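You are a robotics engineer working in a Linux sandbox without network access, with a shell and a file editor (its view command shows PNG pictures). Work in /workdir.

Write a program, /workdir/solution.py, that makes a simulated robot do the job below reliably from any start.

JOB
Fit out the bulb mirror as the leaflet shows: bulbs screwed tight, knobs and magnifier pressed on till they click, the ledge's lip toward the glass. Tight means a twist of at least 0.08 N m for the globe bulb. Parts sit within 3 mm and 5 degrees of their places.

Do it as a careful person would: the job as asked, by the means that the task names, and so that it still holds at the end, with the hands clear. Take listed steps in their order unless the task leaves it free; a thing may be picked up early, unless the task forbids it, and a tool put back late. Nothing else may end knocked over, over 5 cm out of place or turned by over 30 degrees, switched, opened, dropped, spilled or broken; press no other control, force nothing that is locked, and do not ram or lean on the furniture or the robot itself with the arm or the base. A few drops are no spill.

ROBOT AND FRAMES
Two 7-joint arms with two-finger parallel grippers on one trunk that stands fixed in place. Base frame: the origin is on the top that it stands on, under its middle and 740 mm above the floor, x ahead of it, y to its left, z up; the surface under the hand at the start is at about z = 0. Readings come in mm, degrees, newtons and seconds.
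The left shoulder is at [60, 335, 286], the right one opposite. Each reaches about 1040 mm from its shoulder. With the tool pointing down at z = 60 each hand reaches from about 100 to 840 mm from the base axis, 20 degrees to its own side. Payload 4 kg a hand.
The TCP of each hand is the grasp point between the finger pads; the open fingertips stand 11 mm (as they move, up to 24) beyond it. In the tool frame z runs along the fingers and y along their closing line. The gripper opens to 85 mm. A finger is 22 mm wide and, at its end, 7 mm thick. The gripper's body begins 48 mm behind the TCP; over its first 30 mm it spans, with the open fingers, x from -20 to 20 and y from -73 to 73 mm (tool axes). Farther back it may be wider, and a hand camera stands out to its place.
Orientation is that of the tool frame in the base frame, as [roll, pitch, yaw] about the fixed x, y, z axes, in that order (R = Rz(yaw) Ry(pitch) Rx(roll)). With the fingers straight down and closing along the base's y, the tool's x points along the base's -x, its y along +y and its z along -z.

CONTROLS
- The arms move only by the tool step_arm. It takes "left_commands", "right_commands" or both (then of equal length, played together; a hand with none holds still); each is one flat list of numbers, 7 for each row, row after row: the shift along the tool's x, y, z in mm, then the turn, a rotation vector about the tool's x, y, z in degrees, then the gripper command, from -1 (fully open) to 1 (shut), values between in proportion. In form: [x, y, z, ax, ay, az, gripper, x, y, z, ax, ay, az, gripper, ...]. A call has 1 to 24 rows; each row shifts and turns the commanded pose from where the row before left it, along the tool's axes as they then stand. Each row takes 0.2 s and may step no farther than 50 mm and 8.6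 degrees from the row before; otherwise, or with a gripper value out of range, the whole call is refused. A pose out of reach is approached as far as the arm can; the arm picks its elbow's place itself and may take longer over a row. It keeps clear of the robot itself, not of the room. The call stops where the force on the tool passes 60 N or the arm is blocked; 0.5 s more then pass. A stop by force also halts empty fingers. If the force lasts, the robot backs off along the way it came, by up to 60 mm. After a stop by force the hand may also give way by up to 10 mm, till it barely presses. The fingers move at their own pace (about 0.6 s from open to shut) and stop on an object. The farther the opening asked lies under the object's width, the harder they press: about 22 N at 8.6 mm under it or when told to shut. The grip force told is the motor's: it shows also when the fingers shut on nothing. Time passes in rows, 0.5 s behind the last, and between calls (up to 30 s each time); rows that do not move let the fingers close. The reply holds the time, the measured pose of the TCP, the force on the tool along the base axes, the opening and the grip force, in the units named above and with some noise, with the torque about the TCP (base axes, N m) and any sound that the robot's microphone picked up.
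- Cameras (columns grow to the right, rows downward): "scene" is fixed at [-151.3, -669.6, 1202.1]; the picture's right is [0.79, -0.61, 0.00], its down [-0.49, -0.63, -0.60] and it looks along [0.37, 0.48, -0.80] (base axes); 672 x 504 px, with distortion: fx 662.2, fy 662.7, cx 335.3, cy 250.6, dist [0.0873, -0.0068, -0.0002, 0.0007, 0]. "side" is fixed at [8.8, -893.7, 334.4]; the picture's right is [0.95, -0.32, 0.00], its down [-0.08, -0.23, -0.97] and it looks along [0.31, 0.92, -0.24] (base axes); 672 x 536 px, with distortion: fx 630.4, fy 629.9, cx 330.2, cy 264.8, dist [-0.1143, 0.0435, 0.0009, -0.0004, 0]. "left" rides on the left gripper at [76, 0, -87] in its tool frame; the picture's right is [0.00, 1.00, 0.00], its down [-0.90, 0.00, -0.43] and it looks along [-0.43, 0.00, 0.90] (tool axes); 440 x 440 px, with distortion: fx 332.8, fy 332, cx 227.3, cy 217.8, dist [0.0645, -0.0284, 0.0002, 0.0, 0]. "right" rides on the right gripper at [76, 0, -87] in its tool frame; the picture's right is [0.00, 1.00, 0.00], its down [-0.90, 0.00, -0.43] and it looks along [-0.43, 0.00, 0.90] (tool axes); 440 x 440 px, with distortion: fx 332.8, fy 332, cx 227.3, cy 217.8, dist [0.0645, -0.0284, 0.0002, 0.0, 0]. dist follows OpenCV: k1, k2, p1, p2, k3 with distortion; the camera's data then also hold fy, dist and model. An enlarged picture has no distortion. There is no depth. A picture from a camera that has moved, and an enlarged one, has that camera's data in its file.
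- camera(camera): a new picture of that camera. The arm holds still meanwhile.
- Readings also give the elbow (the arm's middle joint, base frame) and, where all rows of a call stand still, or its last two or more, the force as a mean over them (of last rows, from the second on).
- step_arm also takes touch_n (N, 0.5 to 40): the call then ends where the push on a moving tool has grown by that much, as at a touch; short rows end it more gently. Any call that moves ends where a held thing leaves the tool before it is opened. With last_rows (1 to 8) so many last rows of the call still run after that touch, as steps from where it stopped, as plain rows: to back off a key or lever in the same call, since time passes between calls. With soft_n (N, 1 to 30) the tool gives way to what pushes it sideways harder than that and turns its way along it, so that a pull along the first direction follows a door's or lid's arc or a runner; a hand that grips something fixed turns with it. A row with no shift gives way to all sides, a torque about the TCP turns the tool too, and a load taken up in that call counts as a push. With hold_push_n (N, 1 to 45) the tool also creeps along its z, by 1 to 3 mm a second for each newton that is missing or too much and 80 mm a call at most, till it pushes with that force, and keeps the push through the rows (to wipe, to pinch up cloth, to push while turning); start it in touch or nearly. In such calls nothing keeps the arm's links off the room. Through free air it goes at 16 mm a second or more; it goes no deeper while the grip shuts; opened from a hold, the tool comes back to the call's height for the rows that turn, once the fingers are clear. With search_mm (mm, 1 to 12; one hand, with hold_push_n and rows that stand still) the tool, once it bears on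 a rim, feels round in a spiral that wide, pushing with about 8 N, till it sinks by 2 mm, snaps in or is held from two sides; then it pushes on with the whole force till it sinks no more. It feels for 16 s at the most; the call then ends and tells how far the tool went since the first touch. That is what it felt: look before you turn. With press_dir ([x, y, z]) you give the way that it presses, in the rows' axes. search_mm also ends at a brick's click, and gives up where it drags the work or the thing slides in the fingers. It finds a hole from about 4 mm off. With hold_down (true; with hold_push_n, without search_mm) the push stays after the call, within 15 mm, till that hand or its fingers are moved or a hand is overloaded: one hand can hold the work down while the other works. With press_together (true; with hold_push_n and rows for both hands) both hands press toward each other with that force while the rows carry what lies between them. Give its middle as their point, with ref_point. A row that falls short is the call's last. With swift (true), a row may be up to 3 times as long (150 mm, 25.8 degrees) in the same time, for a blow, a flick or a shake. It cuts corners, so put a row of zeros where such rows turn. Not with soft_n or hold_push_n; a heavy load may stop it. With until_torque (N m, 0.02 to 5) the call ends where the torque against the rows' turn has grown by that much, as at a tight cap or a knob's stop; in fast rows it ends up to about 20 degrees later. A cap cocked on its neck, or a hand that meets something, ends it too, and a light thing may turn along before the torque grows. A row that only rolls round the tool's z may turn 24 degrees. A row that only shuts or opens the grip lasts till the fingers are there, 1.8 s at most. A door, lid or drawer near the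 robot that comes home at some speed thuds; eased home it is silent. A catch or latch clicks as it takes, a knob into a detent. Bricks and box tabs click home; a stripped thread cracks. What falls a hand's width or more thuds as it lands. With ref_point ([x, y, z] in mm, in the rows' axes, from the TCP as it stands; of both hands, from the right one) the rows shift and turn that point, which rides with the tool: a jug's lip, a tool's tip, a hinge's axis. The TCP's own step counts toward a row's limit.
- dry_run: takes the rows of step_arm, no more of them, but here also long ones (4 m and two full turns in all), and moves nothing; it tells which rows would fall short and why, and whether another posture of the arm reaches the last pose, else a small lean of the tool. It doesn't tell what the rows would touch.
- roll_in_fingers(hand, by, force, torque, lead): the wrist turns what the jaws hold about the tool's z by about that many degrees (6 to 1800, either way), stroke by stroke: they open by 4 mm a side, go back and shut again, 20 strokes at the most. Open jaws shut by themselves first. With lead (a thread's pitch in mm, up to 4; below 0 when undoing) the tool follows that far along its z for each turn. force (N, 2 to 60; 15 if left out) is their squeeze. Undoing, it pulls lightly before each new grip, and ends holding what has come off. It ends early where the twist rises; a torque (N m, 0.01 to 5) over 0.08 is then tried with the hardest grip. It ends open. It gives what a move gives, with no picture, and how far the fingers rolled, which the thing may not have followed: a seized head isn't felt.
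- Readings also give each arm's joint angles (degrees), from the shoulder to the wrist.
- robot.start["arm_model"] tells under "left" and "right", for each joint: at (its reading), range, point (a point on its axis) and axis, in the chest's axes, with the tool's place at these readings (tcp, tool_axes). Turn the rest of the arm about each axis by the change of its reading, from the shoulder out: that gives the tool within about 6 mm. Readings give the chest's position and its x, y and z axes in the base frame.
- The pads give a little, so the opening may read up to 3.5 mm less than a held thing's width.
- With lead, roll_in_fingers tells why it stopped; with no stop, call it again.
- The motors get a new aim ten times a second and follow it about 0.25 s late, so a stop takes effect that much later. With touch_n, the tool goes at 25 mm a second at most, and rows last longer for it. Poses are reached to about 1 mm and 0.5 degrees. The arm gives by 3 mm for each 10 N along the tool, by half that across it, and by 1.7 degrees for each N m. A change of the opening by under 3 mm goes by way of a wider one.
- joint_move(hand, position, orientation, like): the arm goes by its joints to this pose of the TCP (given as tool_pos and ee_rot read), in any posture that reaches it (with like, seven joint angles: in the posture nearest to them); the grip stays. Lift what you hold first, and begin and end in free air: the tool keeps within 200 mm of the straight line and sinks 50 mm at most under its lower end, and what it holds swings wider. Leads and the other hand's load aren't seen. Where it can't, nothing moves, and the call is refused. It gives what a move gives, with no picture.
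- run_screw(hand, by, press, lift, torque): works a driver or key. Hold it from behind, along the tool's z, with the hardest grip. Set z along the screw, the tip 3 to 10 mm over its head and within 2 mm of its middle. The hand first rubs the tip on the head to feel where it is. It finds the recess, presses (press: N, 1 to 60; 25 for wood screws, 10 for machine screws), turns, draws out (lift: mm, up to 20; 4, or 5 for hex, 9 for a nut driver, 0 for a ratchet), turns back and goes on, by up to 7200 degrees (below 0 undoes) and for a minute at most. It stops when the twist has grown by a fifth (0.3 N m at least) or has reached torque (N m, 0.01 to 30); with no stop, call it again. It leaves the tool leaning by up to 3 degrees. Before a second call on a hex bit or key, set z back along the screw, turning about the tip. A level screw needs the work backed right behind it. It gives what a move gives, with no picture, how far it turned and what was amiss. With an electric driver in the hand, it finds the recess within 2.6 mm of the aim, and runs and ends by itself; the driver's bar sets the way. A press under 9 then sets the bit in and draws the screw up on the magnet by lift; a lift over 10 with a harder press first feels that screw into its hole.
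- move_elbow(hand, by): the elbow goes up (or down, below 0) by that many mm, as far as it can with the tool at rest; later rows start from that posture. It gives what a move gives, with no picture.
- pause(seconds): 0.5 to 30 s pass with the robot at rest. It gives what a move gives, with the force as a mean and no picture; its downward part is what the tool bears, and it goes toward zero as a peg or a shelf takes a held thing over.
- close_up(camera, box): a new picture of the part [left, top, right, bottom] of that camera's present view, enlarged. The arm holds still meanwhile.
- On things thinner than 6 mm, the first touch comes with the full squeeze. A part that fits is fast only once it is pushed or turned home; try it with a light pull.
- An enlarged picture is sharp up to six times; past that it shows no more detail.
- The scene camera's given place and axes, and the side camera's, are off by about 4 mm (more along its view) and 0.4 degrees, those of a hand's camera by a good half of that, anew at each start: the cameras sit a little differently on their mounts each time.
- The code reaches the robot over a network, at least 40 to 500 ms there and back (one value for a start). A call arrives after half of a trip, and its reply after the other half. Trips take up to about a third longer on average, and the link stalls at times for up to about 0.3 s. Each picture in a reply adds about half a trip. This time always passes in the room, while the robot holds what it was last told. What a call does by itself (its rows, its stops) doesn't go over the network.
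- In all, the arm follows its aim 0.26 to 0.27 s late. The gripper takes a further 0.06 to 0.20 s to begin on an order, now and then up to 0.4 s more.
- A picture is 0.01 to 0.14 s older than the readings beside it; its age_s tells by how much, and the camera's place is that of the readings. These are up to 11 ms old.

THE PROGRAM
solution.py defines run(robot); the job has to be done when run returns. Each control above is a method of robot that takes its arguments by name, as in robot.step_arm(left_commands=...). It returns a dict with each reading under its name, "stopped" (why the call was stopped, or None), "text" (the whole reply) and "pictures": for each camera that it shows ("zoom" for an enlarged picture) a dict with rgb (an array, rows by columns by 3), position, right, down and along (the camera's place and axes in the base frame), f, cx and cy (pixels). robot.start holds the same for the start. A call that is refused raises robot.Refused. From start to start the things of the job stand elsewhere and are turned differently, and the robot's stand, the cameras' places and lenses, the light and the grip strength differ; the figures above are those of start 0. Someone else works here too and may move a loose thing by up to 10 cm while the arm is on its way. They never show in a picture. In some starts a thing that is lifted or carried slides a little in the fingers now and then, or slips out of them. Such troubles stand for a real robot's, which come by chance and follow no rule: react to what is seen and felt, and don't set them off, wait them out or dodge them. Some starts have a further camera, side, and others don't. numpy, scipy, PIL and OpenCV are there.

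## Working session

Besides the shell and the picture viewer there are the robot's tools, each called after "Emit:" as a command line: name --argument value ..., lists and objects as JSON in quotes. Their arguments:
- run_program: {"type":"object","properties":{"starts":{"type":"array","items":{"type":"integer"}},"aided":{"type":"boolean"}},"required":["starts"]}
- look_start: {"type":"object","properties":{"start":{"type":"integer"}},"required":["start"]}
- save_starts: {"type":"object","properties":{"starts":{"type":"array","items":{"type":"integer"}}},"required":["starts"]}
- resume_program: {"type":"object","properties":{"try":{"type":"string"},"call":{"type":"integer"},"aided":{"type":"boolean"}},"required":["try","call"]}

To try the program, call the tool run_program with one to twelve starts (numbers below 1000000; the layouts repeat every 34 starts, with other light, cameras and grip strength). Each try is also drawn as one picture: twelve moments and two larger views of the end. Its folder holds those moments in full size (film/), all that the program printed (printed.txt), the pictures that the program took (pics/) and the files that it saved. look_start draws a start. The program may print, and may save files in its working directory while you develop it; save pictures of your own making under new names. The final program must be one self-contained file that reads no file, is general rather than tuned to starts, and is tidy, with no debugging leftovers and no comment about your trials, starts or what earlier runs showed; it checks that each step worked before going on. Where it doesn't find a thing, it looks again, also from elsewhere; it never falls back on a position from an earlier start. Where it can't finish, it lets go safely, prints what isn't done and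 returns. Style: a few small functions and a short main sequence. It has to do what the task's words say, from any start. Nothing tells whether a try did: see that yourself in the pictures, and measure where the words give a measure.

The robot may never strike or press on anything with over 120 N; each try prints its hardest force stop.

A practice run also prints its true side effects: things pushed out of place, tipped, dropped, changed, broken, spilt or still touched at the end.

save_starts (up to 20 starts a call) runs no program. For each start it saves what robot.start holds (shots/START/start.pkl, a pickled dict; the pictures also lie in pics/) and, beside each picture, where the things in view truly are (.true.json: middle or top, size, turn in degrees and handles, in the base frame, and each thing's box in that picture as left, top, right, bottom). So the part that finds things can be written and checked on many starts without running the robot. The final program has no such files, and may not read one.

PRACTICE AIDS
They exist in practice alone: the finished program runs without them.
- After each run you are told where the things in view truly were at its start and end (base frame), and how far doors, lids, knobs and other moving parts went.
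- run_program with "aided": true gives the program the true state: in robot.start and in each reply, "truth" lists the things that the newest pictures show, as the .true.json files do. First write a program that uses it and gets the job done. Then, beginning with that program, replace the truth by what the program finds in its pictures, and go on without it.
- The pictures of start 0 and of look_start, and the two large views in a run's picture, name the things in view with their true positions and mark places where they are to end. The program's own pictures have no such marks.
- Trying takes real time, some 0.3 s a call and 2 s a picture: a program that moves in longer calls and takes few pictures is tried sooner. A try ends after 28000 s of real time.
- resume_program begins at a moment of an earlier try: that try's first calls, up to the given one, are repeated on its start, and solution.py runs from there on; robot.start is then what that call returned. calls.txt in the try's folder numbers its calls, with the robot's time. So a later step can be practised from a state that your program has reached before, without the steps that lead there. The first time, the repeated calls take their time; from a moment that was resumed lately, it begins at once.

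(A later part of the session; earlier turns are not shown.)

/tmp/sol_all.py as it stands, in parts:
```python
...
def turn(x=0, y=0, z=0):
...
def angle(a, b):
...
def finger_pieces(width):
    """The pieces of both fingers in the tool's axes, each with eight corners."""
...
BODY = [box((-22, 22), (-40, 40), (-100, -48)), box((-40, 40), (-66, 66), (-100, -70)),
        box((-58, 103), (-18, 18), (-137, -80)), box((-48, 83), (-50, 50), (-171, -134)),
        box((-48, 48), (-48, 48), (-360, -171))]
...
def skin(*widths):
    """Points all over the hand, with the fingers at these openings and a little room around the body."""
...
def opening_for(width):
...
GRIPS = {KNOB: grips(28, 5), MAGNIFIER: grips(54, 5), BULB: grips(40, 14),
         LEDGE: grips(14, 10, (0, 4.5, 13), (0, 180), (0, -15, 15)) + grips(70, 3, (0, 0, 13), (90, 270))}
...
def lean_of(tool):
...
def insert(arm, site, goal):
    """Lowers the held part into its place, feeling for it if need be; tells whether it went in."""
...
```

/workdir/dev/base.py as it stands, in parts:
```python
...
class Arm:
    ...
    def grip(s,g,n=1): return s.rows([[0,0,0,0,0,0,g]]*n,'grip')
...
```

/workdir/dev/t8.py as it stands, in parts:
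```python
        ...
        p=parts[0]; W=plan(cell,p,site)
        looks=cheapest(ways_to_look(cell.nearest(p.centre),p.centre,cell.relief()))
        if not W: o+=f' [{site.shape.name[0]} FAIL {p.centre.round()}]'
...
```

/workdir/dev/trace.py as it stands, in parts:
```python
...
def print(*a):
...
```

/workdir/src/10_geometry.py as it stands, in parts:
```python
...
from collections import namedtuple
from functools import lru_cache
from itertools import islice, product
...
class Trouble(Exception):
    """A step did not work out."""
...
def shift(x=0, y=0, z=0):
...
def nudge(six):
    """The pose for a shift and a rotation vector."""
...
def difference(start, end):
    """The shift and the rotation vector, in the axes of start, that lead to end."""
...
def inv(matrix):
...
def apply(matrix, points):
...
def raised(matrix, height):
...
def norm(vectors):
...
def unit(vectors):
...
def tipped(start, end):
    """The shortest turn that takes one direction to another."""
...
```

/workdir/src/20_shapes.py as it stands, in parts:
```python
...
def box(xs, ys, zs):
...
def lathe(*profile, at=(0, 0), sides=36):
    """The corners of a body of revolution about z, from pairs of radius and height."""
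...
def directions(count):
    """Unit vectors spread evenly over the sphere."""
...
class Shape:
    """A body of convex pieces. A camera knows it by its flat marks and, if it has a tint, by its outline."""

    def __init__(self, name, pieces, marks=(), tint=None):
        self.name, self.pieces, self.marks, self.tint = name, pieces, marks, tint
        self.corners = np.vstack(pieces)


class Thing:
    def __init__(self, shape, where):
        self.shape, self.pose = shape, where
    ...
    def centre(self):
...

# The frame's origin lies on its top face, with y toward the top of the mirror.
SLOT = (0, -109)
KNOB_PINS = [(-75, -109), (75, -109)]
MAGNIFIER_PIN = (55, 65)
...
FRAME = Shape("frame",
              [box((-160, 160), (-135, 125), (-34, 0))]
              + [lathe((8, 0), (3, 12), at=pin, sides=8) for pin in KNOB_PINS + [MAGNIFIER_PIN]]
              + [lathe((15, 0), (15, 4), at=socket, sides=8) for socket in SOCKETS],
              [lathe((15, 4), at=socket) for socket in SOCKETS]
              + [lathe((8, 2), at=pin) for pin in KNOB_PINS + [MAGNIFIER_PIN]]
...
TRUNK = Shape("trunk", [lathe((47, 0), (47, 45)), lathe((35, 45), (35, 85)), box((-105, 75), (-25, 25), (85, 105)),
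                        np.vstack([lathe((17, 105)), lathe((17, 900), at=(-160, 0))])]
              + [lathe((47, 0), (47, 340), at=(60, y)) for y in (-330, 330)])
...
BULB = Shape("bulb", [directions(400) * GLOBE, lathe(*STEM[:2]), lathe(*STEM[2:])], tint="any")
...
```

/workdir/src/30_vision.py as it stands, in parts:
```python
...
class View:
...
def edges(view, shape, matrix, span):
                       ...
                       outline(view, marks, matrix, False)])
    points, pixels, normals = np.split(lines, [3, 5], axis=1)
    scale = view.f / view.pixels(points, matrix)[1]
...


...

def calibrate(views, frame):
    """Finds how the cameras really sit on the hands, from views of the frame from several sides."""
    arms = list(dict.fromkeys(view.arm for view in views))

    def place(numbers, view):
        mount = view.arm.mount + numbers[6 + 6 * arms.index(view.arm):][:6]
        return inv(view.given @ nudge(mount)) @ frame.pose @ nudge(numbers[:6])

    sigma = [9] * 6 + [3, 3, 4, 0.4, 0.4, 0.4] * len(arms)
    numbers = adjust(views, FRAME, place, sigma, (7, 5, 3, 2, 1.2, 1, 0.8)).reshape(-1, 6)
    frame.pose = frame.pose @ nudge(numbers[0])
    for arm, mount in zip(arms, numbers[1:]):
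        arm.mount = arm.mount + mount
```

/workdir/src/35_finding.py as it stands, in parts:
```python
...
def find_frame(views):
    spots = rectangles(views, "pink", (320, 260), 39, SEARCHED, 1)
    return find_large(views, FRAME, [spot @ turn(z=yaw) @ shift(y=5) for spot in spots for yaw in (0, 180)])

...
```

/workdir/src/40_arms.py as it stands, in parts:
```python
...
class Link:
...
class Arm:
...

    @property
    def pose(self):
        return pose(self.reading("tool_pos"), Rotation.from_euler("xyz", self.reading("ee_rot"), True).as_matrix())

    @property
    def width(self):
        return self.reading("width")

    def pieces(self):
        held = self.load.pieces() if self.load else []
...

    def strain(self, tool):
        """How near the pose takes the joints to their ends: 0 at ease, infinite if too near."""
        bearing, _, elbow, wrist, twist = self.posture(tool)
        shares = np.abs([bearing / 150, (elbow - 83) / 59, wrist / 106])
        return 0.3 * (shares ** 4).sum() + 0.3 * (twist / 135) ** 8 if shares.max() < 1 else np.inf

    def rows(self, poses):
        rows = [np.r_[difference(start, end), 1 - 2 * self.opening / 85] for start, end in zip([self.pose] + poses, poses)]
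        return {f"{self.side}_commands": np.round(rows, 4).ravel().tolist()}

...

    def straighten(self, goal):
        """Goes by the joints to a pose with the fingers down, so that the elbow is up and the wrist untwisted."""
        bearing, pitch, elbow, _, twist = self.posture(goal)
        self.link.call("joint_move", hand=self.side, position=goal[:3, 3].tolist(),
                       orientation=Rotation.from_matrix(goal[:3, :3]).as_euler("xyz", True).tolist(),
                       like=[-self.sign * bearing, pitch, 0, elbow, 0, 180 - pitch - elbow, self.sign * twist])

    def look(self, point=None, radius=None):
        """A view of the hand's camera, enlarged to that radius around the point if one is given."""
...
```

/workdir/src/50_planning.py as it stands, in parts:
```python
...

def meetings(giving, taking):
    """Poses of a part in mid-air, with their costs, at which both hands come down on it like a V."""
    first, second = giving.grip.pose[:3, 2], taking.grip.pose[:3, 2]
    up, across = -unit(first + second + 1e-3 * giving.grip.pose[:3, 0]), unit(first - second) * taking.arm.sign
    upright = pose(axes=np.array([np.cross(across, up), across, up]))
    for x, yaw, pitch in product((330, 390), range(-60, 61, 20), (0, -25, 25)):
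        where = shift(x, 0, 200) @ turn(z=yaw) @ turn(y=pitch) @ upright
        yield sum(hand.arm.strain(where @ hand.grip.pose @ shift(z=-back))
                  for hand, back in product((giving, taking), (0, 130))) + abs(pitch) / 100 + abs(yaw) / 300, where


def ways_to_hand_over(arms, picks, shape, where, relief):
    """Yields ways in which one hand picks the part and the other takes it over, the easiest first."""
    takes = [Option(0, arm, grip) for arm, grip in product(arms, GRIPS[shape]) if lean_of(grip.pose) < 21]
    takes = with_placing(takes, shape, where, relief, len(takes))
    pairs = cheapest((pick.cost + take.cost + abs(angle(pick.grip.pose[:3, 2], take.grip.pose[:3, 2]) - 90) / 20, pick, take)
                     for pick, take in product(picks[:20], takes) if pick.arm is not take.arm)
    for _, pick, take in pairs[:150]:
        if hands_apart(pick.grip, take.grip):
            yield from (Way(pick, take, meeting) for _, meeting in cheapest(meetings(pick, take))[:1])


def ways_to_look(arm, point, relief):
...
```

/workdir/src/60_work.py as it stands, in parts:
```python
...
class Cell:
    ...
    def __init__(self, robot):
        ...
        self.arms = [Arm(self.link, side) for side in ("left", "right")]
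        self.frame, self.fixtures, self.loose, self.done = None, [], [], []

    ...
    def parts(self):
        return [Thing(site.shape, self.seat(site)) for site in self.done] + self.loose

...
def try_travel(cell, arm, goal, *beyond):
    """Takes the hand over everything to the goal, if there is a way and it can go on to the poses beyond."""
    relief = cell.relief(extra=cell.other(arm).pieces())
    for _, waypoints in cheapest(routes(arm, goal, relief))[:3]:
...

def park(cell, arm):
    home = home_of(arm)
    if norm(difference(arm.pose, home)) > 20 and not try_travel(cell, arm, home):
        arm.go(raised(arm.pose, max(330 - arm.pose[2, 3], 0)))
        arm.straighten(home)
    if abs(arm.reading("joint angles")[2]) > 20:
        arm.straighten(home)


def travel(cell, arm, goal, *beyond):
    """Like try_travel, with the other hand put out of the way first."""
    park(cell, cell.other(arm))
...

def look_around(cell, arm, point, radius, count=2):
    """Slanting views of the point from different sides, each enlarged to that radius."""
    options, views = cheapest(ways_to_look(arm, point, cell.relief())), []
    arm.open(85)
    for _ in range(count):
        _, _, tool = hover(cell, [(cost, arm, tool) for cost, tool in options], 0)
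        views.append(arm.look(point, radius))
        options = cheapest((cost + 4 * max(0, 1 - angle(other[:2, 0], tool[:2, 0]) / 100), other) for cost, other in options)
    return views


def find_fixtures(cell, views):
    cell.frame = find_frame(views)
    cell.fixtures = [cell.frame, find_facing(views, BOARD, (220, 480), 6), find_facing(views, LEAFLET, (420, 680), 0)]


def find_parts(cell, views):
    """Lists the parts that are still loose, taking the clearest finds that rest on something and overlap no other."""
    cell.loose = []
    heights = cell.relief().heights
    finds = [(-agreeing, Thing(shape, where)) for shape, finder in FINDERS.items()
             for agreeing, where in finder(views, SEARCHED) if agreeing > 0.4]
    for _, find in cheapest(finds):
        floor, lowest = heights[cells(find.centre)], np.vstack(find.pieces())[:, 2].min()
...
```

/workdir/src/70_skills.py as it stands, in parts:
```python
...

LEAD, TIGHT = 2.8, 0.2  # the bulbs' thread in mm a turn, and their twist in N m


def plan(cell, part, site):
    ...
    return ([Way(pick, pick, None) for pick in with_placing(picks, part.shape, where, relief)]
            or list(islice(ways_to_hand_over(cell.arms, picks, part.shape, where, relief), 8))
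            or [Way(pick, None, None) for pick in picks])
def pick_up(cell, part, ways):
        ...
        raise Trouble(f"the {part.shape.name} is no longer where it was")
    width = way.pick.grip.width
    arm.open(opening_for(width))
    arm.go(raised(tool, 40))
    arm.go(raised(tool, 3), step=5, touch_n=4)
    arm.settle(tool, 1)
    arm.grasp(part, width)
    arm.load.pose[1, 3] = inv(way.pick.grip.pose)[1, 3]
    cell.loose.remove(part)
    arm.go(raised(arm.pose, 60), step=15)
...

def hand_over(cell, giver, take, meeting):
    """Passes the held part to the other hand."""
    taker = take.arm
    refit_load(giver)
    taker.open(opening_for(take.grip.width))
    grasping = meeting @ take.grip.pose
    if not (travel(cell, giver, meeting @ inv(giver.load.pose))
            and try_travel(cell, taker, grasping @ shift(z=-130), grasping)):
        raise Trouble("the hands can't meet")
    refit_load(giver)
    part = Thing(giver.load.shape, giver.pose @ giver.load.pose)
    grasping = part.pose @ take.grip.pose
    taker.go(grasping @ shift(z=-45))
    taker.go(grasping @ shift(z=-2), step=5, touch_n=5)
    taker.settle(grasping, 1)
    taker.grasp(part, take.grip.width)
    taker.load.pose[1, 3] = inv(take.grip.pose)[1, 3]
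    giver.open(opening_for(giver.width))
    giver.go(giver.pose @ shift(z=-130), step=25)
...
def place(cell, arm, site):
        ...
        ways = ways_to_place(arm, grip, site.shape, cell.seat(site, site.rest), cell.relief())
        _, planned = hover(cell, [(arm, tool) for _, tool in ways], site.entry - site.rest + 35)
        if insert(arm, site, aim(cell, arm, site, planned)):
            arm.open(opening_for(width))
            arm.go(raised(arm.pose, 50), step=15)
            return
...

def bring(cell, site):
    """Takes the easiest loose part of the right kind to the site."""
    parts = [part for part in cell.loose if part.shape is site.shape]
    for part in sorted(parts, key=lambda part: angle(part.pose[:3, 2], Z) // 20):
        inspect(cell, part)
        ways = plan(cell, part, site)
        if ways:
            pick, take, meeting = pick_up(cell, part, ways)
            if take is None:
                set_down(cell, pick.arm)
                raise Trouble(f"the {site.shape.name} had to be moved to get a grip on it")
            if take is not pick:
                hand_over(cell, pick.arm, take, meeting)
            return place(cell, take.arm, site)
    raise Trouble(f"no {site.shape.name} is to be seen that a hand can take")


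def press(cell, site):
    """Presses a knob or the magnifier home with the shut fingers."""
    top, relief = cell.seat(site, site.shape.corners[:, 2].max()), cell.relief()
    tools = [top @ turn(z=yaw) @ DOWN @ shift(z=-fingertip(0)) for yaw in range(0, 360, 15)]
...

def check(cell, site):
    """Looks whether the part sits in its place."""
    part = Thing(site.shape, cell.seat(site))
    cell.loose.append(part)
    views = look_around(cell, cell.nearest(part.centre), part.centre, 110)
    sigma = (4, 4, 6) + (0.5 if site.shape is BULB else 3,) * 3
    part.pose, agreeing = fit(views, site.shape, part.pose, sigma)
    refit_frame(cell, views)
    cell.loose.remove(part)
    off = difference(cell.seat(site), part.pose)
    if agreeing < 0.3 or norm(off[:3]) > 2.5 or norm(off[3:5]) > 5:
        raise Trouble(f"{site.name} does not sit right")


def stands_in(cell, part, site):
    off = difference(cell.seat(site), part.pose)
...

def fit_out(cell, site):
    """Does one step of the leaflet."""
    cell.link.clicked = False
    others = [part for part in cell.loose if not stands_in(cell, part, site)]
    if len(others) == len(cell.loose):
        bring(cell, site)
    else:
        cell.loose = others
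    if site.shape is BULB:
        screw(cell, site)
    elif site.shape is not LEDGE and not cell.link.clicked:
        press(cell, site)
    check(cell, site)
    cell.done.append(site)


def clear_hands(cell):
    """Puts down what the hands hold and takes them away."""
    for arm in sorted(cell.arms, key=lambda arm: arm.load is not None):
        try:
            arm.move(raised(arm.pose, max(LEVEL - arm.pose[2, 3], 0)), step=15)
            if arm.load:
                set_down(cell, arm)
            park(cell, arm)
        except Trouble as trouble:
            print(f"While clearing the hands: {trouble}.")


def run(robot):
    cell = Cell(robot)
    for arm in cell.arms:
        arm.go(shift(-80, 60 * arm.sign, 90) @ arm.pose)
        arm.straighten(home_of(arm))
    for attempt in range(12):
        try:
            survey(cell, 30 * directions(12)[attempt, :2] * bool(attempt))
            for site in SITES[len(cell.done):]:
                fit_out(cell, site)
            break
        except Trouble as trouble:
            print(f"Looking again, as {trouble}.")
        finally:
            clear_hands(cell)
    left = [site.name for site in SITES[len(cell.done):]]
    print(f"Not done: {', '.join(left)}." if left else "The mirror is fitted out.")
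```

```bash
cd /workdir; awk '/^> pick_up/{c++} c>=1&&c<=3' runs/013_start4/log.txt | awk '/^> pick_up/,/^> (survey|place|hand_over)/' | cut -c1-330 | head -64
```

```text
> pick_up t=166 #81 
    #83 172.2 r step_19  p=[240.9,-393.7,97.2] r=[-179.9,19.0,-16.4] F=[-1.1,-0.8,-0.6] w=85.0 J=[-27,23,-11,132,6,44,-5] 
    #84 172.2 r close  p=[240.9,-393.7,97.2] r=[-179.9,19.0,-16.4] F=[-1.1,-0.8,-0.6] w=85.0 J=[-27,23,-11,132,6,44,-5] 
  agreement[pick_up] 0.81 ledge [224.4,-388.4,9.9]z[0.96,-0.29,0.02] T88.8 true [224.0, -388.0, 13.0] yaw 73.0 T90 err [0.3,-0.4,1.4]
    #85 173.2 r step_1  p=[241.3,-393.7,97.9] r=[-179.8,18.7,-16.4] F=[0.3,-0.3,-0.7] w=85.0 J=[-27,23,-11,132,6,44,-4] 
    #86 174.0 r step_1  p=[241.7,-393.9,68.2] r=[179.7,18.9,-16.6] F=[0.0,-0.3,-0.6] w=85.0 J=[-25,28,-9,134,8,38,-7] 
    #87 176.2 r step_8 {'touch_n': 4} p=[240.4,-393.0,32.0] r=[179.7,18.9,-16.6] F=[-0.5,-0.4,-0.8] w=85.0 J=[-24,34,-7,136,9,29,-8] 
    #88 177.0 r step_1  p=[240.5,-393.2,28.4] r=[-179.8,18.7,-16.9] F=[0.0,-0.2,-0.2] w=85.0 J=[-24,35,-7,136,9,28,-8] 
    #89 178.7 r step_1  p=[240.6,-393.2,28.6] r=[-179.8,18.7,-16.9] F=[-0.1,0.2,-0.4] w=69.8 J=[-25,35,-7,136,9,28,-8] 
    #90 180.1 r step_4  p=[241.5,-392.5,88.7] r=[-179.8,18.6,-16.9] F=[0.7,0.3,0.3] w=69.8 J=[-27,24,-10,133,6,42,-5] 
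> set_down t=180 #90 
    #92 184.8 r step_14  p=[283.0,-400.8,62.1] r=[-179.8,18.7,-16.9] F=[-1.2,0.4,0.0] w=69.8 J=[-26,32,-10,127,8,41,-8] 
    #93 188.1 r step_15 {'touch_n': 2} p=[283.6,-398.7,28.2] r=[-179.7,18.6,-16.9] F=[0.0,0.0,1.0] w=69.8 J=[-24,37,-9,128,9,34,-9] ["stopped in row 14 (right hand): the force on the tool changed by as much as was asked; the commanded pose now lies on the row's line,as far along as "]
    #94 189.1 r step_1  p=[283.6,-398.7,28.2] r=[-179.7,18.6,-16.9] F=[-0.5,-0.3,0.2] w=84.8 J=[-24,37,-9,128,9,34,-9] 
    #95 190.5 r step_4  p=[283.1,-398.2,78.0] r=[-179.8,18.5,-16.9] F=[-0.1,0.2,0.4] w=84.8 J=[-26,29,-11,126,6,44,-7] 
< fit_out TROUBLE the ledge had to be moved to get a grip on it
PRINT Looking again, as the ledge had to be moved to get a grip on it.
> clear_hands t=190 #95 
    #96 191.3 l step_1  p=[288.0,528.6,300.9] r=[179.8,0.0,35.0] F=[0.3,0.5,-0.6] w=85.5 J=[-28,0,13,108,-0,72,7] 
    #97 193.3 r step_7  p=[284.0,-398.2,180.0] r=[-179.7,18.5,-16.9] F=[0.2,0.8,0.1] w=84.8 J=[-27,15,-12,119,3,64,-3] 
    #99 196.3 r step_10  p=[291.1,-530.2,299.5] r=[179.8,0.2,-35.0] F=[0.4,0.6,-0.7] w=84.8 J=[-42,1,-1,107,0,72,6] 
> survey t=196 #99 
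> pick_up t=346 #176 
    #178 351.9 r step_19  p=[282.1,-398.5,98.1] r=[179.9,9.2,-16.9] F=[0.6,-0.6,0.2] w=84.8 J=[-19,19,-2,134,1,36,-1] 
    #179 351.9 r close  p=[282.1,-398.5,98.1] r=[179.9,9.2,-16.9] F=[0.6,-0.6,0.2] w=84.8 J=[-19,19,-2,134,1,36,-1] 
  agreement[pick_up] 0.80 ledge [267.6,-394.0,8.7]z[0.96,-0.29,0.01] T89.2 true [267.0, -394.0, 13.0] yaw 73.0 T90 err [0.5,-0.0,0.2]
    #180 352.8 r step_1  p=[282.4,-398.6,98.2] r=[179.9,9.1,-16.9] F=[0.6,-0.3,0.2] w=84.8 J=[-19,19,-2,134,1,36,-1] 
    #181 353.6 r step_1  p=[281.5,-397.6,64.4] r=[179.9,9.2,-16.9] F=[0.2,-0.3,0.7] w=84.8 J=[-20,25,-3,136,3,28,-3] 
    #182 356.1 r step_8 {'touch_n': 4} p=[283.0,-400.3,31.0] r=[179.7,9.1,-16.9] F=[-0.1,0.7,1.1] w=84.8 J=[-19,32,-2,137,4,21,-4] ["stopped in row 8 (right hand): the force on the tool changed by as much as was asked; the commanded pose now lies on the row's line,as far along as t"]
< pick_up TROUBLE the right hand did not arrive: stopped in row 8 (right hand): the force on the tool changed by as much as was asked; the commanded pose now lies on the row's line, as far along as the tool got
< fit_out TROUBLE the right hand did not arrive: stopped in row 8 (right hand): the force on the tool changed by as much as was asked; the commanded pose now lies on the row's line, as far along as the tool got
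PRINT Looking again, as the right hand did not arrive: stopped in row 8 (right hand): the force on the tool changed by as much as was asked; the commanded pose now lies on the row's line, as far along as the tool got.
> clear_hands t=356 #182 
    #183 356.9 l step_1  p=[287.6,529.0,300.8] r=[-179.8,-0.1,35.2] F=[-0.4,-0.1,-0.2] w=85.5 J=[-27,-0,14,108,0,72,6] 
    #184 359.6 r step_10  p=[282.2,-399.7,180.2] r=[179.9,9.1,-16.9] F=[-0.1,-0.3,0.2] w=84.8 J=[-21,8,-4,126,1,55,-0] 
    #186 362.6 r step_10  p=[290.8,-530.1,300.3] r=[179.8,-0.2,-34.9] F=[-0.4,0.2,-0.4] w=84.8 J=[-33,0,8,108,0,72,6] 
> survey t=363 #186 
> pick_up t=513 #263 
    #265 519.1 r step_19  p=[258.2,-480.8,95.7] r=[179.9,9.9,-16.6] F=[-0.6,-0.3,1.0] w=84.8 J=[-22,21,14,131,-3,37,22] 
    #266 519.1 r close  p=[258.2,-480.8,95.7] r=[179.9,9.9,-16.6] F=[-0.6,-0.3,1.0] w=84.8 J=[-22,21,14,131,-3,37,22] 
  agreement[pick_up] 0.80 ledge [241.5,-474.8,8.0]z[0.96,-0.29,0.01] T89.4 true [241.0, -474.0, 13.0] yaw 73.0 T90 err [0.4,-0.7,-0.5]
    #267 520.0 r step_1  p=[258.0,-480.7,96.1] r=[179.9,9.7,-16.8] F=[0.6,-0.5,-0.6] w=84.8 J=[-23,21,14,132,-3,37,22] 
    #268 521.0 r step_1  p=[254.8,-478.5,66.1] r=[179.8,9.2,-16.8] F=[1.0,0.6,0.2] w=84.8 J=[-24,26,13,134,-5,30,24] 
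    #269 523.1 r step_8 {'touch_n': 4} p=[255.2,-476.9,29.7] r=[179.7,9.2,-16.8] F=[0.7,-0.1,-0.8] w=84.8 J=[-26,32,10,136,-7,21,25] 
    #270 524.0 r step_1  p=[257.0,-479.4,27.0] r=[179.8,9.4,-16.5] F=[-0.9,0.6,0.4] w=84.8 J=[-26,33,10,135,-7,21,25] 
    #271 524.8 r step_1  p=[256.0,-478.8,25.9] r=[179.8,9.4,-16.5] F=[0.0,-0.1,0.6] w=84.8 J=[-26,33,10,136,-7,21,25] 
    #272 526.5 r step_1  p=[256.0,-478.7,26.1] r=[179.8,9.4,-16.5] F=[-0.7,-0.2,-0.3] w=69.9 J=[-26,33,10,136,-7,21,25] 
    #273 527.9 r step_4  p=[255.2,-478.7,87.4] r=[179.9,9.4,-16.5] F=[-0.2,0.3,-0.7] w=69.9 J=[-23,22,14,133,-3,35,23] 
> hand_over t=528 #273 
```

```bash
cd /workdir; cp -r src src_013; python3 - <<'EOF'
import re
def sub(f,a,b,n=1):
    s=open(f).read(); assert s.count(a)>=1,(f,a); assert n==0 or s.count(a)==n,(f,a,s.count(a)); open(f,'w').write(s.replace(a,b))
open('tools/ed.py','w').write('''def sub(f,a,b,n=1):
    f='/workdir/'+f; s=open(f).read(); assert s.count(a)>=1,(f,a); assert n==0 or s.count(a)==n,(f,a,s.count(a)); open(f,'w').write(s.replace(a,b))
def func(f,name,new,indent=''):
    """replace the def `name` by new text"""
    import re
    f='/workdir/'+f; s=open(f).read()
    m=re.search(r'^'+indent+r'def '+name+r'\\(.*?(?=^\\n*^(?:'+indent+r'\\S|\\S)|\\Z)(?<=\\n)',s,re.S|re.M) if False else None
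    L=s.split('\\n'); i=[k for k,l in enumerate(L) if l.startswith(indent+'def '+name+'(')]; assert len(i)==1,(name,i); i=i[0]; j=i+1
    while j<len(L) and (L[j]=='' or L[j].startswith(indent+' ')): j+=1
    while L[j-1]=='': j-=1
    if not new.strip():
        while j<len(L) and L[j]=='': j+=1
    L[i:j]=new.strip('\\n').split('\\n') if new.strip() else []
    open(f,'w').write('\\n'.join(L))
''')
EOF
cat > /tmp/e.py <<'EOF'
import sys; sys.path.insert(0,'/workdir/tools')
from ed import *
func('src/40_arms.py','posture','''
    def posture(self, tool):
        """Roughly the joints' angles with the elbow up: bearing, upper arm's pitch, elbow, wrist's roll, bend, twist."""
        x, y, rise = tool[:3, 3] - WRIST * tool[:3, 2] - self.shoulder
        cosine = (x * x + y * y + rise * rise - UPPER_ARM ** 2 - FOREARM ** 2) / (2 * UPPER_ARM * FOREARM)
        elbow = np.arccos(min(max(cosine, -1), 1))
        pitch = np.arctan2(np.hypot(x, y), rise) - np.angle(UPPER_ARM + FOREARM * np.exp(1j * elbow))
        bearing, pitch, elbow = np.degrees([np.arctan2(y, x), pitch, elbow])
        hand = turn(y=-pitch - elbow) @ turn(z=-bearing) @ tool
        roll = np.arctan(hand[1, 2] / (hand[0, 2] + np.copysign(0.1, hand[0, 2])))
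        both = np.angle(-complex(hand[0, 0] + hand[1, 1], hand[1, 0] - hand[0, 1]) * np.exp(-1j * roll))
        return bearing, pitch, elbow, *np.degrees([roll, np.arccos(0.9999 * hand[2, 2]), both])
''','    ')
EOF
python3 /tmp/e.py
cat > /tmp/a.py <<'EOF'
exec(open('/workdir/dev/off.py').read())
import re
class L: pass
def mk(side):
    a=Arm.__new__(Arm); a.side=side; a.sign=1 if side=='left' else -1; a.shoulder=np.array([60,335*a.sign,286]); return a
A={'l':mk('left'),'r':mk('right')}
seen=set()
for f in glob.glob('/workdir/runs/013*/log.txt'):
    for l in open(f):
        m=re.search(r'\d ([lr]) (step|close).* p=(\[.*?\]) r=(\[.*?\]).*J=(\[.*?\])',l)
        if m:
            p,r,J=[np.array(eval(m.group(k)),float) for k in (3,4,5)]
            T=pose(p,Rotation.from_euler('xyz',r,True).as_matrix()); a=A[m.group(1)]
            key=(m.group(1),)+tuple((J/25).round())
            if lean_of(T)>25 and key not in seen:
                seen.add(key); print(m.group(1),J,np.array(a.posture(T)).round(),a.stance(T)[3].round())
EOF
python3 /tmp/a.py
```

```text
r [ 13.  36.  -8.  90. -39.  76. -53.] [19. 36. 90. 39. 78. 54.] 68.0
l [ -3. -19. -20. 133. -45.  33. 139.] [-29. -17. 134. -20.  25. 110.] 96.0
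l [ 37.  -8.   2. 145.  63. -12.  37.] [-37.  -8. 145.  39.  11.  60.] 103.0
r [ -5.  34. -29.  94. -20.  67. 100.] [  14.   31.   94.   32.   73. -110.] -97.0
r [ -2.  39. -36.  90. -20.  66. 110.] [  21.   34.   91.   36.   75. -123.] -109.0
l [ 25. -15.  -6. 129. -21.  30. 116.] [-36. -15. 129. -11.  28. 104.] 97.0
l [ 40.   0.   1. 134. -45.  10. 142.] [-41.   0. 133. -26.  10. 123.] 99.0
l [  2.  12. -44. 132. -77.  -3. 175.] [-42.   8. 132.  39.   5.  57.] 98.0
r [ -8.  37. -36.  72. -18.  89. 108.] [  12.   32.   73.   32.   95. -118.] -118.0
r [-11.  39. -43.  95. -15.  63.  93.] [  17.   32.   95.   36.   73. -110.] -95.0
l [  5. -18. -14. 134. -42.  30. 136.] [-28. -17. 134. -20.  24. 112.] 97.0
l [ 14. -19. -13. 136. -49.  27. 150.] [-36. -18. 137. -24.  20. 123.] 104.0
l [102.  -5.  61. 140.  52.  -4.  48.] [-40.  -1. 139.  40.   8.  58.] 100.0
l [ 95.  13.  65. 140.  64. -25.  33.] [-41.   9. 138.  20.  13.  77.] 99.0
r [-15.  43. -49.  73. -12.  86. 104.] [  10.   35.   74.   35.   96. -121.] -120.0
r [-27.  37. -65. 119. -19.  22.  80.] [  19.   20.  120.   61.   47. -117.] -71.0
l [ -4.  10.  -4. 114. -49.  66.  25.] [ -0.  10. 115. -46.  66.  21.] -0.0
l [  2.  16.  -9. 119. -57.  52.  30.] [-10.  16. 119. -54.  54.  26.] -10.0
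l [  5.  21. -12. 121. -64.  44.  34.] [-16.  20. 121. -60.  48.  29.] -16.0
r [-54.  29. -79. 113. -20.  46.  83.] [   3.    9.  114.   47.   65. -108.] -86.0
r [-26.  39. -71. 116.   5.  24.  54.] [  22.   19.  117.   54.   45. -107.] -68.0
l [  6.   7.   2. 111. -45.  66.  16.] [ -5.   7. 111. -41.  66.  11.] -5.0
l [ 14.  19.  -5. 118. -57.  45.  24.] [-19.  19. 118. -52.  46.  19.] -19.0
r [-52.  35. -91. 109.   2.  47.  58.] [  8.   7. 110.  42.  64. -99.] -81.0
r [ -2.  17. -30. 119. -32.  39. -28.] [ 24.  14. 120.  38.  44.  23.] 49.0
r [  1.  22. -24. 118. -57.  38. -67.] [ 21.  20. 118.  58.  45.  68.] 111.0
l [ 13.   9.  17. 115. -52.  70.  28.] [  0.   9. 115. -46.  67.  21.] 0.0
l [ 21.  16.  14. 120. -62.  58.  34.] [-11.  16. 120. -54.  53.  26.] -11.0
l [ 24.  20.  12. 121. -68.  52.  38.] [-16.  20. 121. -60.  48.  28.] -16.0
r [ 23.  27. -32. 108.  19.  78. -21.] [ 47.  23. 108.  -8.  75.   6.] 3.0
r [ 33.  48. -34. 112.  41.  78.  -6.] [ 57.  42. 112. -23.  66. -17.] -33.0
r [ 35.  52. -32. 113.  44.  74.  -9.] [ 57.  47. 113. -24.  61. -14.] -33.0
r [-11.  25. -42. 116. -40.  33.  97.] [  21.   19.  117.   53.   46. -107.] -69.0
l [ 16.   7.  13. 111. -46.  68.  18.] [ -5.   7. 111. -40.  66.  11.] -5.0
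r [-28.  11. -40. 109. -39.  60.  99.] [   7.    8.  110.   42.   65. -100.] -83.0
r [-21.  31. -58. 116. -19.  27.  77.] [  22.   19.  117.   53.   45. -106.] -68.0
l [ 25.  18.   9. 120. -63.  48.  29.] [-19.  18. 119. -54.  45.  20.] -19.0
r [-47.  20. -71. 109. -24.  52.  83.] [  8.   8. 110.  41.  64. -98.] -81.0
r [-25.  35. -65. 116. -11.  26.  69.] [  21.   19.  117.   54.   46. -107.] -69.0
l [ 36.  12.  19. 112. -43.  54.   7.] [-22.  12. 111. -35.  50.  -2.] -22.0
l [ 37.  16.  16. 114. -48.  48.  11.] [-25.  17. 113. -38.  44.  -0.] -25.0
```

```bash
cd /workdir; cat > /tmp/e.py <<'EOF'
import sys; sys.path.insert(0,'/workdir/tools')
from ed import *
f='src/40_arms.py'
func(f,'posture','''
    def posture(self, tool):
        """Roughly the joints' angles with the elbow up: bearing, upper arm's pitch, elbow, wrist's roll, bend, twist."""
        x, y, rise = tool[:3, 3] - WRIST * tool[:3, 2] - self.shoulder
        cosine = (x * x + y * y + rise * rise - UPPER_ARM ** 2 - FOREARM ** 2) / (2 * UPPER_ARM * FOREARM)
        elbow = np.arccos(min(max(cosine, -1), 1))
        pitch = np.arctan2(np.hypot(x, y), rise) - np.angle(UPPER_ARM + FOREARM * np.exp(1j * elbow))
        bearing, pitch, elbow = np.degrees([np.arctan2(y, x), pitch, elbow])
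        hand = turn(y=-pitch - elbow) @ turn(z=-bearing) @ tool
        roll = np.arctan(hand[1, 2] / (hand[0, 2] + np.copysign(0.05, hand[0, 2])))
        twist = np.angle(-complex(hand[0, 0] + hand[1, 1], hand[1, 0] - hand[0, 1]) * np.exp(-1j * roll))
        return bearing, pitch, elbow, *np.degrees([roll, np.arccos(0.9999 * hand[2, 2]), twist])
''','    ')
func(f,'strain','''
    def strain(self, tool):
        """How near the pose takes the joints to their ends: 0 at ease, infinite if too near."""
        bearing, _, elbow, roll, bend, twist = self.posture(tool)
        shares = np.abs([bearing / 150, (elbow - 83) / 59, bend / 106])
        if shares.max() > 1:
            return np.inf
        return 0.06 * (shares ** 4 / (1.03 - shares)).sum() + 0.3 * (roll / 70) ** 4 + 0.3 * (twist / 130) ** 8
''','    ')
func(f,'straighten','''
    def straighten(self, goal):
        """Goes by the joints to a pose with the fingers down, so that the elbow is up and the wrist untwisted."""
        bearing, pitch, elbow, _, bend, twist = self.posture(goal)
        self.link.call("joint_move", hand=self.side, position=goal[:3, 3].tolist(),
                       orientation=Rotation.from_matrix(goal[:3, :3]).as_euler("xyz", True).tolist(),
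                       like=[-self.sign * bearing, pitch, 0, elbow, 0, bend, self.sign * twist])
''','    ')
func(f,'pieces','''
    def hand_pieces(self):
        return [apply(self.pose, piece) for piece in finger_pieces(self.width) + BODY]

    def load_pieces(self):
        return [apply(self.pose, piece) for piece in self.load.pieces()] if self.load else []
''','    ')
sub(f,'''    @property
    def width(self):
        return self.reading("width")
''','''    @property
    def width(self):
        return self.reading("width")

    @property
    def held(self):
        """The pose of the load in the base frame."""
        return self.pose @ self.load.pose
''')

f='src/10_geometry.py'
sub(f,'from functools import lru_cache','from contextlib import suppress\nfrom functools import lru_cache')

f='src/20_shapes.py'
sub(f,'''    """A body of convex pieces. A camera knows it by its flat marks and, if it has a tint, by its outline."""

    def __init__(self, name, pieces, marks=(), tint=None):
        self.name, self.pieces, self.marks, self.tint = name, pieces, marks, tint
        self.corners = np.vstack(pieces)
''','''    """A body of convex pieces. A camera knows it by its flat marks and, if it has a tint, by its outline."""

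    def __init__(self, name, pieces, marks=(), tint=None, hidden_under=-np.inf):
        self.name, self.pieces, self.marks, self.tint, self.hidden_under = name, pieces, marks, tint, hidden_under

    def sunk(self, level):
        """The same shape, with what lies under that level of its own out of sight."""
        return Shape(self.name, self.pieces, self.marks, self.tint, level)
''')
sub(f,'''# The frame's origin lies on its top face, with y toward the top of the mirror.
''','''# The frame's origin lies on its top face, with y toward the top of the mirror.
FACE = 39.7  # the height of that face: the thickness of the frame and the work board
''')

f='src/30_vision.py'
sub(f,'points, pixels, normals = np.split(lines, [3, 5], axis=1)','points, pixels, normals = np.split(lines[lines[:, 2] > shape.hidden_under], [3, 5], axis=1)')
func(f,'calibrate','''
def calibrate(views, frame):
    """Finds how the cameras really sit on the hands, from views of the frame from several sides."""
    arms = list(dict.fromkeys(view.arm for view in views))
    level = shift(*frame.centre[:2], FACE) @ turn(z=np.degrees(np.arctan2(frame.pose[1, 0], frame.pose[0, 0])))

    def place(numbers, view):
        return inv(view.given @ nudge(numbers[6 + 6 * arms.index(view.arm):][:6])) @ level @ nudge(numbers[:6])

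    sigma = [9, 9, 0.1, 0.1, 0.1, 9] + [3, 3, 4, 0.4, 0.4, 0.4] * len(arms)
    numbers = adjust(views, FRAME, place, sigma, (9, 7, 5, 3, 2, 1.2, 1, 0.8)).reshape(-1, 6)
    for arm, mount in zip(arms, numbers[1:]):
        arm.mount = mount
''')
sub('src/35_finding.py','(320, 260), 39,','(320, 260), FACE,')

f='src/50_planning.py'
func(f,'meetings','''
def meetings(giving, taking):
    """Poses of a part in mid-air, with their costs, at which both hands come down on it like a V."""
    first, second = giving.grip.pose[:3, 2], taking.grip.pose[:3, 2]
    up, across = -unit(first + second + 1e-3 * giving.grip.pose[:3, 0]), unit(first - second) * taking.arm.sign
    upright = pose(axes=np.array([np.cross(across, up), across, up]))
    for x, yaw, pitch in product((360, 420), range(-60, 61, 20), (0, -20, 20)):
        where = shift(x, 0, 200) @ turn(z=yaw) @ turn(y=pitch) @ upright
        yield sum(hand.arm.strain(where @ hand.grip.pose @ shift(z=-back))
                  for hand, back in product((giving, taking), (0, 130))) + abs(pitch) / 100 + abs(yaw) / 100, where
''')
func(f,'ways_to_hand_over','''
def ways_to_hand_over(arms, picks, shape, where, relief):
    """Ways in which one hand picks the part and the other takes it over, the easiest first."""
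    takes = [Option(0, arm, grip) for arm, grip in product(arms, GRIPS[shape]) if lean_of(grip.pose) < 21]
    takes = with_placing(takes, shape, where, relief, len(takes))
    pairs = cheapest((pick.cost + take.cost + abs(angle(pick.grip.pose[:3, 2], take.grip.pose[:3, 2]) - 90) / 20, pick, take)
                     for pick, take in product(picks[:20], takes) if pick.arm is not take.arm)
    pairs = islice((pair for pair in pairs[:150] if hands_apart(pair[1].grip, pair[2].grip)), 20)
    return [way for _, way in cheapest((cost + more, Way(pick, take, meeting)) for cost, pick, take in pairs
                                       for more, meeting in cheapest(meetings(pick, take))[:1])]
''')
func(f,'ways_to_look','''
def ways_to_look(arm, point, relief, leans=(15, 0, -12), distances=(270, 340)):
    """Poses of the tool, with their costs, from which its camera sees the point at a slant."""
    sight = apply(turn(y=-20), Z)
    for azimuth, lean, distance in product(range(0, 360, 15), leans, distances):
        tool = shift(*point) @ turn(z=azimuth) @ turn(y=lean) @ DOWN @ shift(*-distance * sight - arm.eye[:3, 3])
        ray = np.linspace(point, apply(tool, arm.eye[:3, 3]), 40)[4:]
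        cost = 2 * arm.strain(tool) + (leans[0] - lean) / 25 + distance / 300 + min(relief.crowding(ray), 1.5)
        yield cost + 4 * relief.crowding(apply(raised(tool, -20), skin(85))), tool
''')

f='src/60_work.py'
sub(f,'self.frame, self.fixtures, self.loose, self.done = None, [], [], []','self.frame, self.fixtures, self.loose, self.filled = None, [], [], []')
sub(f,'for site in self.done] + self.loose','for site in self.filled] + self.loose')
func(f,'relief','''
    def relief(self, without=None, arm=None):
        """The relief of all things but one, and of that arm's hand."""
        things = [thing for thing in self.fixtures + self.parts() if thing is not without]
        hand = arm.hand_pieces() + arm.load_pieces() if arm else []
        return Relief(TRUNK.pieces + [piece for thing in things for piece in thing.pieces()] + hand)
''','    ')
sub(f,'relief = cell.relief(extra=cell.other(arm).pieces())','relief = cell.relief(arm=cell.other(arm))')
func(f,'park','''
def park(cell, arm):
    """Takes the hand to its side of the table, and raises the elbow if it has swung aside and the joints allow it."""
    home = home_of(arm)
    if norm(difference(arm.pose, home)) > 20 and not try_travel(cell, arm, home):
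        arm.go(raised(arm.pose, max(330 - arm.pose[2, 3], 0)))
        arm.straighten(home)
    if abs(arm.reading("joint angles")[2]) > 20:
        with suppress(Trouble):
            arm.straighten(home)
''')
func(f,'look_around','''
def look_around(cell, arm, point, radius, count=2):
    """Slanting views of the point from different sides, each enlarged to that radius."""
    options, views = cheapest(ways_to_look(arm, point, cell.relief())), []
    arm.open(85)
    for _ in range(count):
        _, _, tool = hover(cell, [(cost, arm, tool) for cost, tool in options], 0)
        views.append(arm.look(point, radius))
        options = cheapest((cost + np.interp(angle(other[:2, 0], tool[:2, 0]), (0, 90, 120, 180), (4, 0, 0, 1)), other)
                           for cost, other in options)
    return views


def watch(cell, holder):
    """Brings the other hand's camera, if it can get there, to where it sees the held part from the side."""
    arm = cell.other(holder)
    options = ways_to_look(arm, holder.held[:3, 3], cell.relief(arm=holder), (30, 15), (340, 420))
    arm.open(85)
    for _, tool in cheapest((cost + abs(angle(tool[:2, 0], holder.pose[:2, 0]) - 125) / 60, tool)
                            for cost, tool in options)[:12]:
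        if try_travel(cell, arm, tool):
            return
''')
func(f,'refit_load','''
def refit_load(cell, arm, radius):
    """Measures with both cameras how the held part sits between the pads, and returns their views."""
    views = [hand.look(arm.held[:3, 3], radius) for hand in (arm, cell.other(arm))]
    views[1].hide(arm.hand_pieces())
    where, agreeing = fit(views, arm.load.shape, arm.held, sigma=(3, 1, 3, 2, 8, 1), axes=arm.pose[:3, :3])
    if agreeing < 0.25:
        raise Trouble(f"the {arm.load.shape.name} has shifted in the fingers")
    arm.load.pose = inv(arm.pose) @ where
    return views
''')

f='src/70_skills.py'
sub(f,'or list(islice(ways_to_hand_over(cell.arms, picks, part.shape, where, relief), 8))','or ways_to_hand_over(cell.arms, picks, part.shape, where, relief)')
func(f,'set_down','''
def free_spots(cell, arm):
    """Poses of the tool, with their costs, that put the held part, leaning as it is now, on the work board."""
    relief, points = cell.relief(), np.vstack([skin(round(arm.width), 85), *arm.load.pieces()])
    for spot in apply(cell.fixtures[1].pose, box((-90, -20, 50), range(-400, 401, 50), [0])):
        room = relief.crowding(spot + lathe((0, 2), (25, 2), (50, 2), sides=12))
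        room += 4 * arm.strain(shift(*spot) @ DOWN)
        for yaw in range(0, 360, 45):
            tool = shift(*spot) @ turn(z=yaw) @ shift(*-arm.held[:3, 3]) @ arm.pose
            tool = raised(tool, relief.lifts(apply(tool, points))[0])
            yield room + effort(arm, tool, relief, points), arm, tool


def set_down(cell, arm):
    """Lowers the held part onto a free spot, or if none is in reach where it is, lets go and returns it."""
    with suppress(Trouble):
        hover(cell, cheapest(free_spots(cell, arm)), 25)
    arm.move(raised(arm.pose, -arm.pose[2, 3]), step=3, touch_n=2)
    if arm.load:
        cell.loose.append(Thing(arm.load.shape, arm.held))
    arm.open(opening_for(arm.width))
    arm.go(raised(arm.pose, 50), step=15)
''')
func(f,'hand_over','''
def hand_over(cell, giver, take, meeting):
    """Passes the held part to the other hand."""
    taker, grasping = take.arm, meeting @ take.grip.pose
    taker.open(opening_for(take.grip.width))
    if not (travel(cell, giver, meeting @ inv(giver.load.pose))
            and try_travel(cell, taker, grasping @ shift(z=-130), grasping)):
        raise Trouble("the hands can't meet")
    refit_load(cell, giver, 55)
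    part = Thing(giver.load.shape, giver.held)
    grasping = part.pose @ take.grip.pose
    taker.go(grasping @ shift(z=-45))
    taker.go(grasping @ shift(z=-2), step=5, touch_n=5)
    taker.settle(grasping, 1)
    taker.grasp(part, take.grip)
    giver.open(opening_for(giver.width))
    giver.go(giver.pose @ shift(z=-130), step=25)
''')
sub(f,'''    width = way.pick.grip.width
    arm.open(opening_for(width))
''','''    arm.open(opening_for(way.pick.grip.width))
''')
sub(f,'''    arm.grasp(part, width)
    arm.load.pose[1, 3] = inv(way.pick.grip.pose)[1, 3]
''','''    arm.grasp(part, way.pick.grip)
''')
func('src/40_arms.py','grasp','''
    def grasp(self, part, grip):
        """Shuts the fingers on a part, which centres it between them."""
        self.open(0)
        if abs(self.width + 1 - grip.width) > 3.5:
            self.open(opening_for(grip.width))
            raise Trouble(f"the {self.side} hand missed the {part.shape.name}")
        self.load = Thing(part.shape, inv(self.pose) @ part.pose)
        self.load.pose[1, 3] = inv(grip.pose)[1, 3]
''','    ')
func(f,'aim','''
def aim(cell, arm, site):
    """Looks at the frame and the held part, and returns the tool's pose at which the part is home."""
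    watch(cell, arm)
    refit_frame(cell, refit_load(cell, arm, 110), arm.load_pieces())
    seat = cell.seat(site)
    if site.shape is not LEDGE:
        seat = pose(seat[:3, 3], (tipped(arm.held[:3, 2], seat[:3, 2]) @ arm.held)[:3, :3])
    return seat @ inv(arm.load.pose)
''')
sub(f,'''        _, planned = hover(cell, [(arm, tool) for _, tool in ways], site.entry - site.rest + 35)
        if insert(arm, site, aim(cell, arm, site, planned)):
            arm.open(opening_for(width))
''','''        hover(cell, [(arm, tool) for _, tool in ways], site.entry - site.rest + 30)
        if insert(arm, site, aim(cell, arm, site)):
            cell.filled.append(site)
            arm.open(opening_for(width))
''')
func(f,'bring','''
def bring(cell, site):
    """Takes the easiest loose part of the right kind to the site, or to a spot where it is easier to take."""
    parts = [part for part in cell.loose if part.shape is site.shape]
    for part in sorted(parts, key=lambda part: angle(part.pose[:3, 2], Z) // 30):
        inspect(cell, part)
        ways = plan(cell, part, site)
        if ways:
            pick, take, meeting = pick_up(cell, part, ways)
            if take is None:
                return set_down(cell, pick.arm)
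            if take is not pick:
                hand_over(cell, pick.arm, take, meeting)
            return place(cell, take.arm, site)
    raise Trouble(f"no {site.shape.name} is to be seen that a hand can take")
''')
sub(f,'site.shape.corners[:, 2].max()','site.shape.pieces[0][:, 2].max()')
func(f,'check','''
def check(cell, site):
    """Looks whether the part sits in its place; if it does not even stand there, the site counts as empty again."""
    seat = cell.seat(site)
    views = look_around(cell, cell.nearest(seat[:3, 3]), seat[:3, 3], 110)
    sigma = (4, 4, 6) + (0.5 if site.shape is BULB else 3,) * 3
    where, agreeing = fit(views, site.shape.sunk(1.5 - site.seat[2, 3]), seat, sigma)
    refit_frame(cell, views)
    off = difference(cell.seat(site), where)
    if agreeing < 0.3 or norm(off[:2]) > 4 or off[2] > site.rest + 3.5:
        cell.filled.remove(site)
    if site not in cell.filled or norm(off[:3]) > 2.5 or norm(off[3:5]) > 5:
        cell.link.clicked = False
        raise Trouble(f"{site.name} does not sit right")
''')
func(f,'fit_out','''
def fit_out(cell, site):
    """Does one step of the leaflet."""
    for _ in range(3):
        if site not in cell.filled:
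            cell.link.clicked = False
            bring(cell, site)
    if site not in cell.filled:
        raise Trouble(f"there is no good grip on the {site.shape.name}")
    if site.shape is BULB:
        screw(cell, site)
    elif site.shape is not LEDGE and not cell.link.clicked:
        press(cell, site)
    check(cell, site)
''')
func(f,'stands_in','')
func(f,'clear_hands','''
def clear_hands(cell):
    """Puts down what the hands hold and takes them away."""
    for arm in sorted(cell.arms, key=lambda arm: arm.load is not None):
        with suppress(Trouble):
            arm.move(raised(arm.pose, max(LEVEL - arm.pose[2, 3], 0)), step=15)
        with suppress(Trouble):
            if arm.load:
                set_down(cell, arm)
            park(cell, arm)
''')
func(f,'run','''
def run(robot):
    cell, left = Cell(robot), list(SITES)
    for arm in cell.arms:
        arm.go(shift(-80, 60 * arm.sign, 90) @ arm.pose)
        arm.straighten(home_of(arm))
    for attempt in range(ATTEMPTS):
        try:
            survey(cell, 30 * directions(ATTEMPTS)[attempt, :2] * bool(attempt))
            while left:
                fit_out(cell, left[0])
                left.pop(0)
            break
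        except Trouble as trouble:
            print(f"Looking again, as {trouble}.")
        finally:
            clear_hands(cell)
    print(f"Not done: {', '.join(site.name for site in left)}." if left else "The mirror is fitted out.")
''')
sub(f,"LEAD, TIGHT = 2.8, 0.2  # the bulbs' thread in mm a turn, and their twist in N m\n","LEAD, TIGHT = 2.8, 0.2  # the bulbs' thread in mm a turn, and their twist in N m\nATTEMPTS = 14\n")
EOF
python3 /tmp/e.py; grep -n "corners\b" src/*.py; cat dev/t7.py dev/t8.py
```

```text
src/20_shapes.py:10:    """The corners of a body of revolution about z, from pairs of radius and height."""
src/25_hand.py:9:    """The pieces of both fingers in the tool's axes, each with eight corners."""
src/25_hand.py:30:        corners = piece.reshape(2, 2, 2, 3)
src/25_hand.py:31:        counts = [norm(np.diff(corners, axis=k)).max() // 13 + 2 for k in range(3)]
src/25_hand.py:32:        grid = ndimage.zoom(corners, [count / 2 for count in counts] + [1], order=1, mode="nearest")
"""offline planner test on true layouts"""
exec(open('/workdir/dev/off.py').read())
import pickle
class FakeRobot:
    class Refused(Exception): pass
    def __init__(s,n): s.start=pickle.load(open(f'/workdir/shots/{n}/start.pkl','rb'))
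def true_cell(n):
    cell=Cell(FakeRobot(n)); cell.frame=Thing(FRAME,true_frame(n))
    b=tr(n,'holder')[0]; B=shift(*b['centre'][:2],6)@turn(z=b['yaw']+90)@shift(y=-290)
    l=tr(n,'leaflet')[0]; L=shift(*l['centre'][:2],0)@turn(z=l['yaw']+90)@shift(x=-96.5)
    cell.fixtures=[cell.frame,Thing(BOARD,B),Thing(LEAFLET,L)]
    return cell
if __name__=='__main__':
  for n in map(int,sys.argv[1:]):
    cell=true_cell(n); t=time.time(); R=cell.relief(); print(n,'relief',round(time.time()-t,2),len(skin(40,56)))
    for arm in cell.arms:
        print(arm.stance(arm.pose),np.array(arm.posture(arm.pose)),arm.reading('joint angles'),abs(arm.pose_at(*arm.stance(arm.pose))-arm.pose).max(), np.array(arm.posture(home_of(arm))))
        T=shift(300,100,100)@turn(z=40)@turn(20,30)@DOWN; print(abs(arm.pose_at(*arm.stance(T))-T).max())
    cv2.imwrite('v/a.png',np.clip(R.heights*2,0,255).astype(np.uint8))
__name__='x'; exec(open('/workdir/dev/t7.py').read())
def true_parts(cell,n,flip=0):
    P=[]
    for sh in FINDERS:
        for t in tr(n,sh.name):
            c=np.array(t['centre'])
            if sh is LEDGE:
                T=shift(*c)@turn(z=t['yaw']+flip)@turn(x=90)@shift(y=-4.5)
                T[2,3]+= (0.2+ (6 if c[2]>10 else 0)) - np.vstack(Thing(sh,T).pieces())[:,2].min()
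            elif sh is BULB: T=shift(*c)@turn(z=flip+t['yaw'])@turn(x=t['tilt'])@shift(z=15.8)
            else: T=shift(*c)
            if sh is BULB and t['tilt']: T[2,3]=max(T[2,3],20)
            if sh in(KNOB,MAGNIFIER) and t['tilt']: T[2,3]+=1
            P.append(Thing(sh,T))
    return P
for n in map(int,sys.argv[1:]):
    cell=true_cell(n); cell.loose=true_parts(cell,n); o=f'{n}:'; t0=time.time()
    for site in SITES:
        parts=sorted([p for p in cell.loose if p.shape is site.shape],key=lambda p:angle(p.pose[:3,2],Z)//20)
        if not parts: o+=' none'; continue
        p=parts[0]; W=plan(cell,p,site)
        looks=cheapest(ways_to_look(cell.nearest(p.centre),p.centre,cell.relief()))
        if not W: o+=f' [{site.shape.name[0]} FAIL {p.centre.round()}]'
        else:
            pk,tk,m=W[0]; o+=f" {site.shape.name[0]}{pk.arm.side[0].upper()}{pk.cost:.1f}/{lean_of(p.pose@pk.grip.pose):.0f}"+(f'>H{lean_of(m@pk.grip.pose):.0f}' if m is not None else '' if tk else '>MOVE')
        if len(looks)<20 or looks[0][0]>1.5: o+=f'(look{len(looks)} {looks[0][0]:.1f})'
        if site.shape is BULB:
            w=cheapest(w for a in cell.arms for w in ways_to_screw(a,cell.seat(site),cell.relief(without=p)))
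            if not w or w[0][3]<90 or w[0][0]>1.2: o+=f'(screw {w[0][3]} {w[0][0]:.1f})' if w else '(NOSCREW)'
        cell.loose.remove(p); cell.done.append(site)
    print(o,round(time.time()-t0),'s',flush=True)
```

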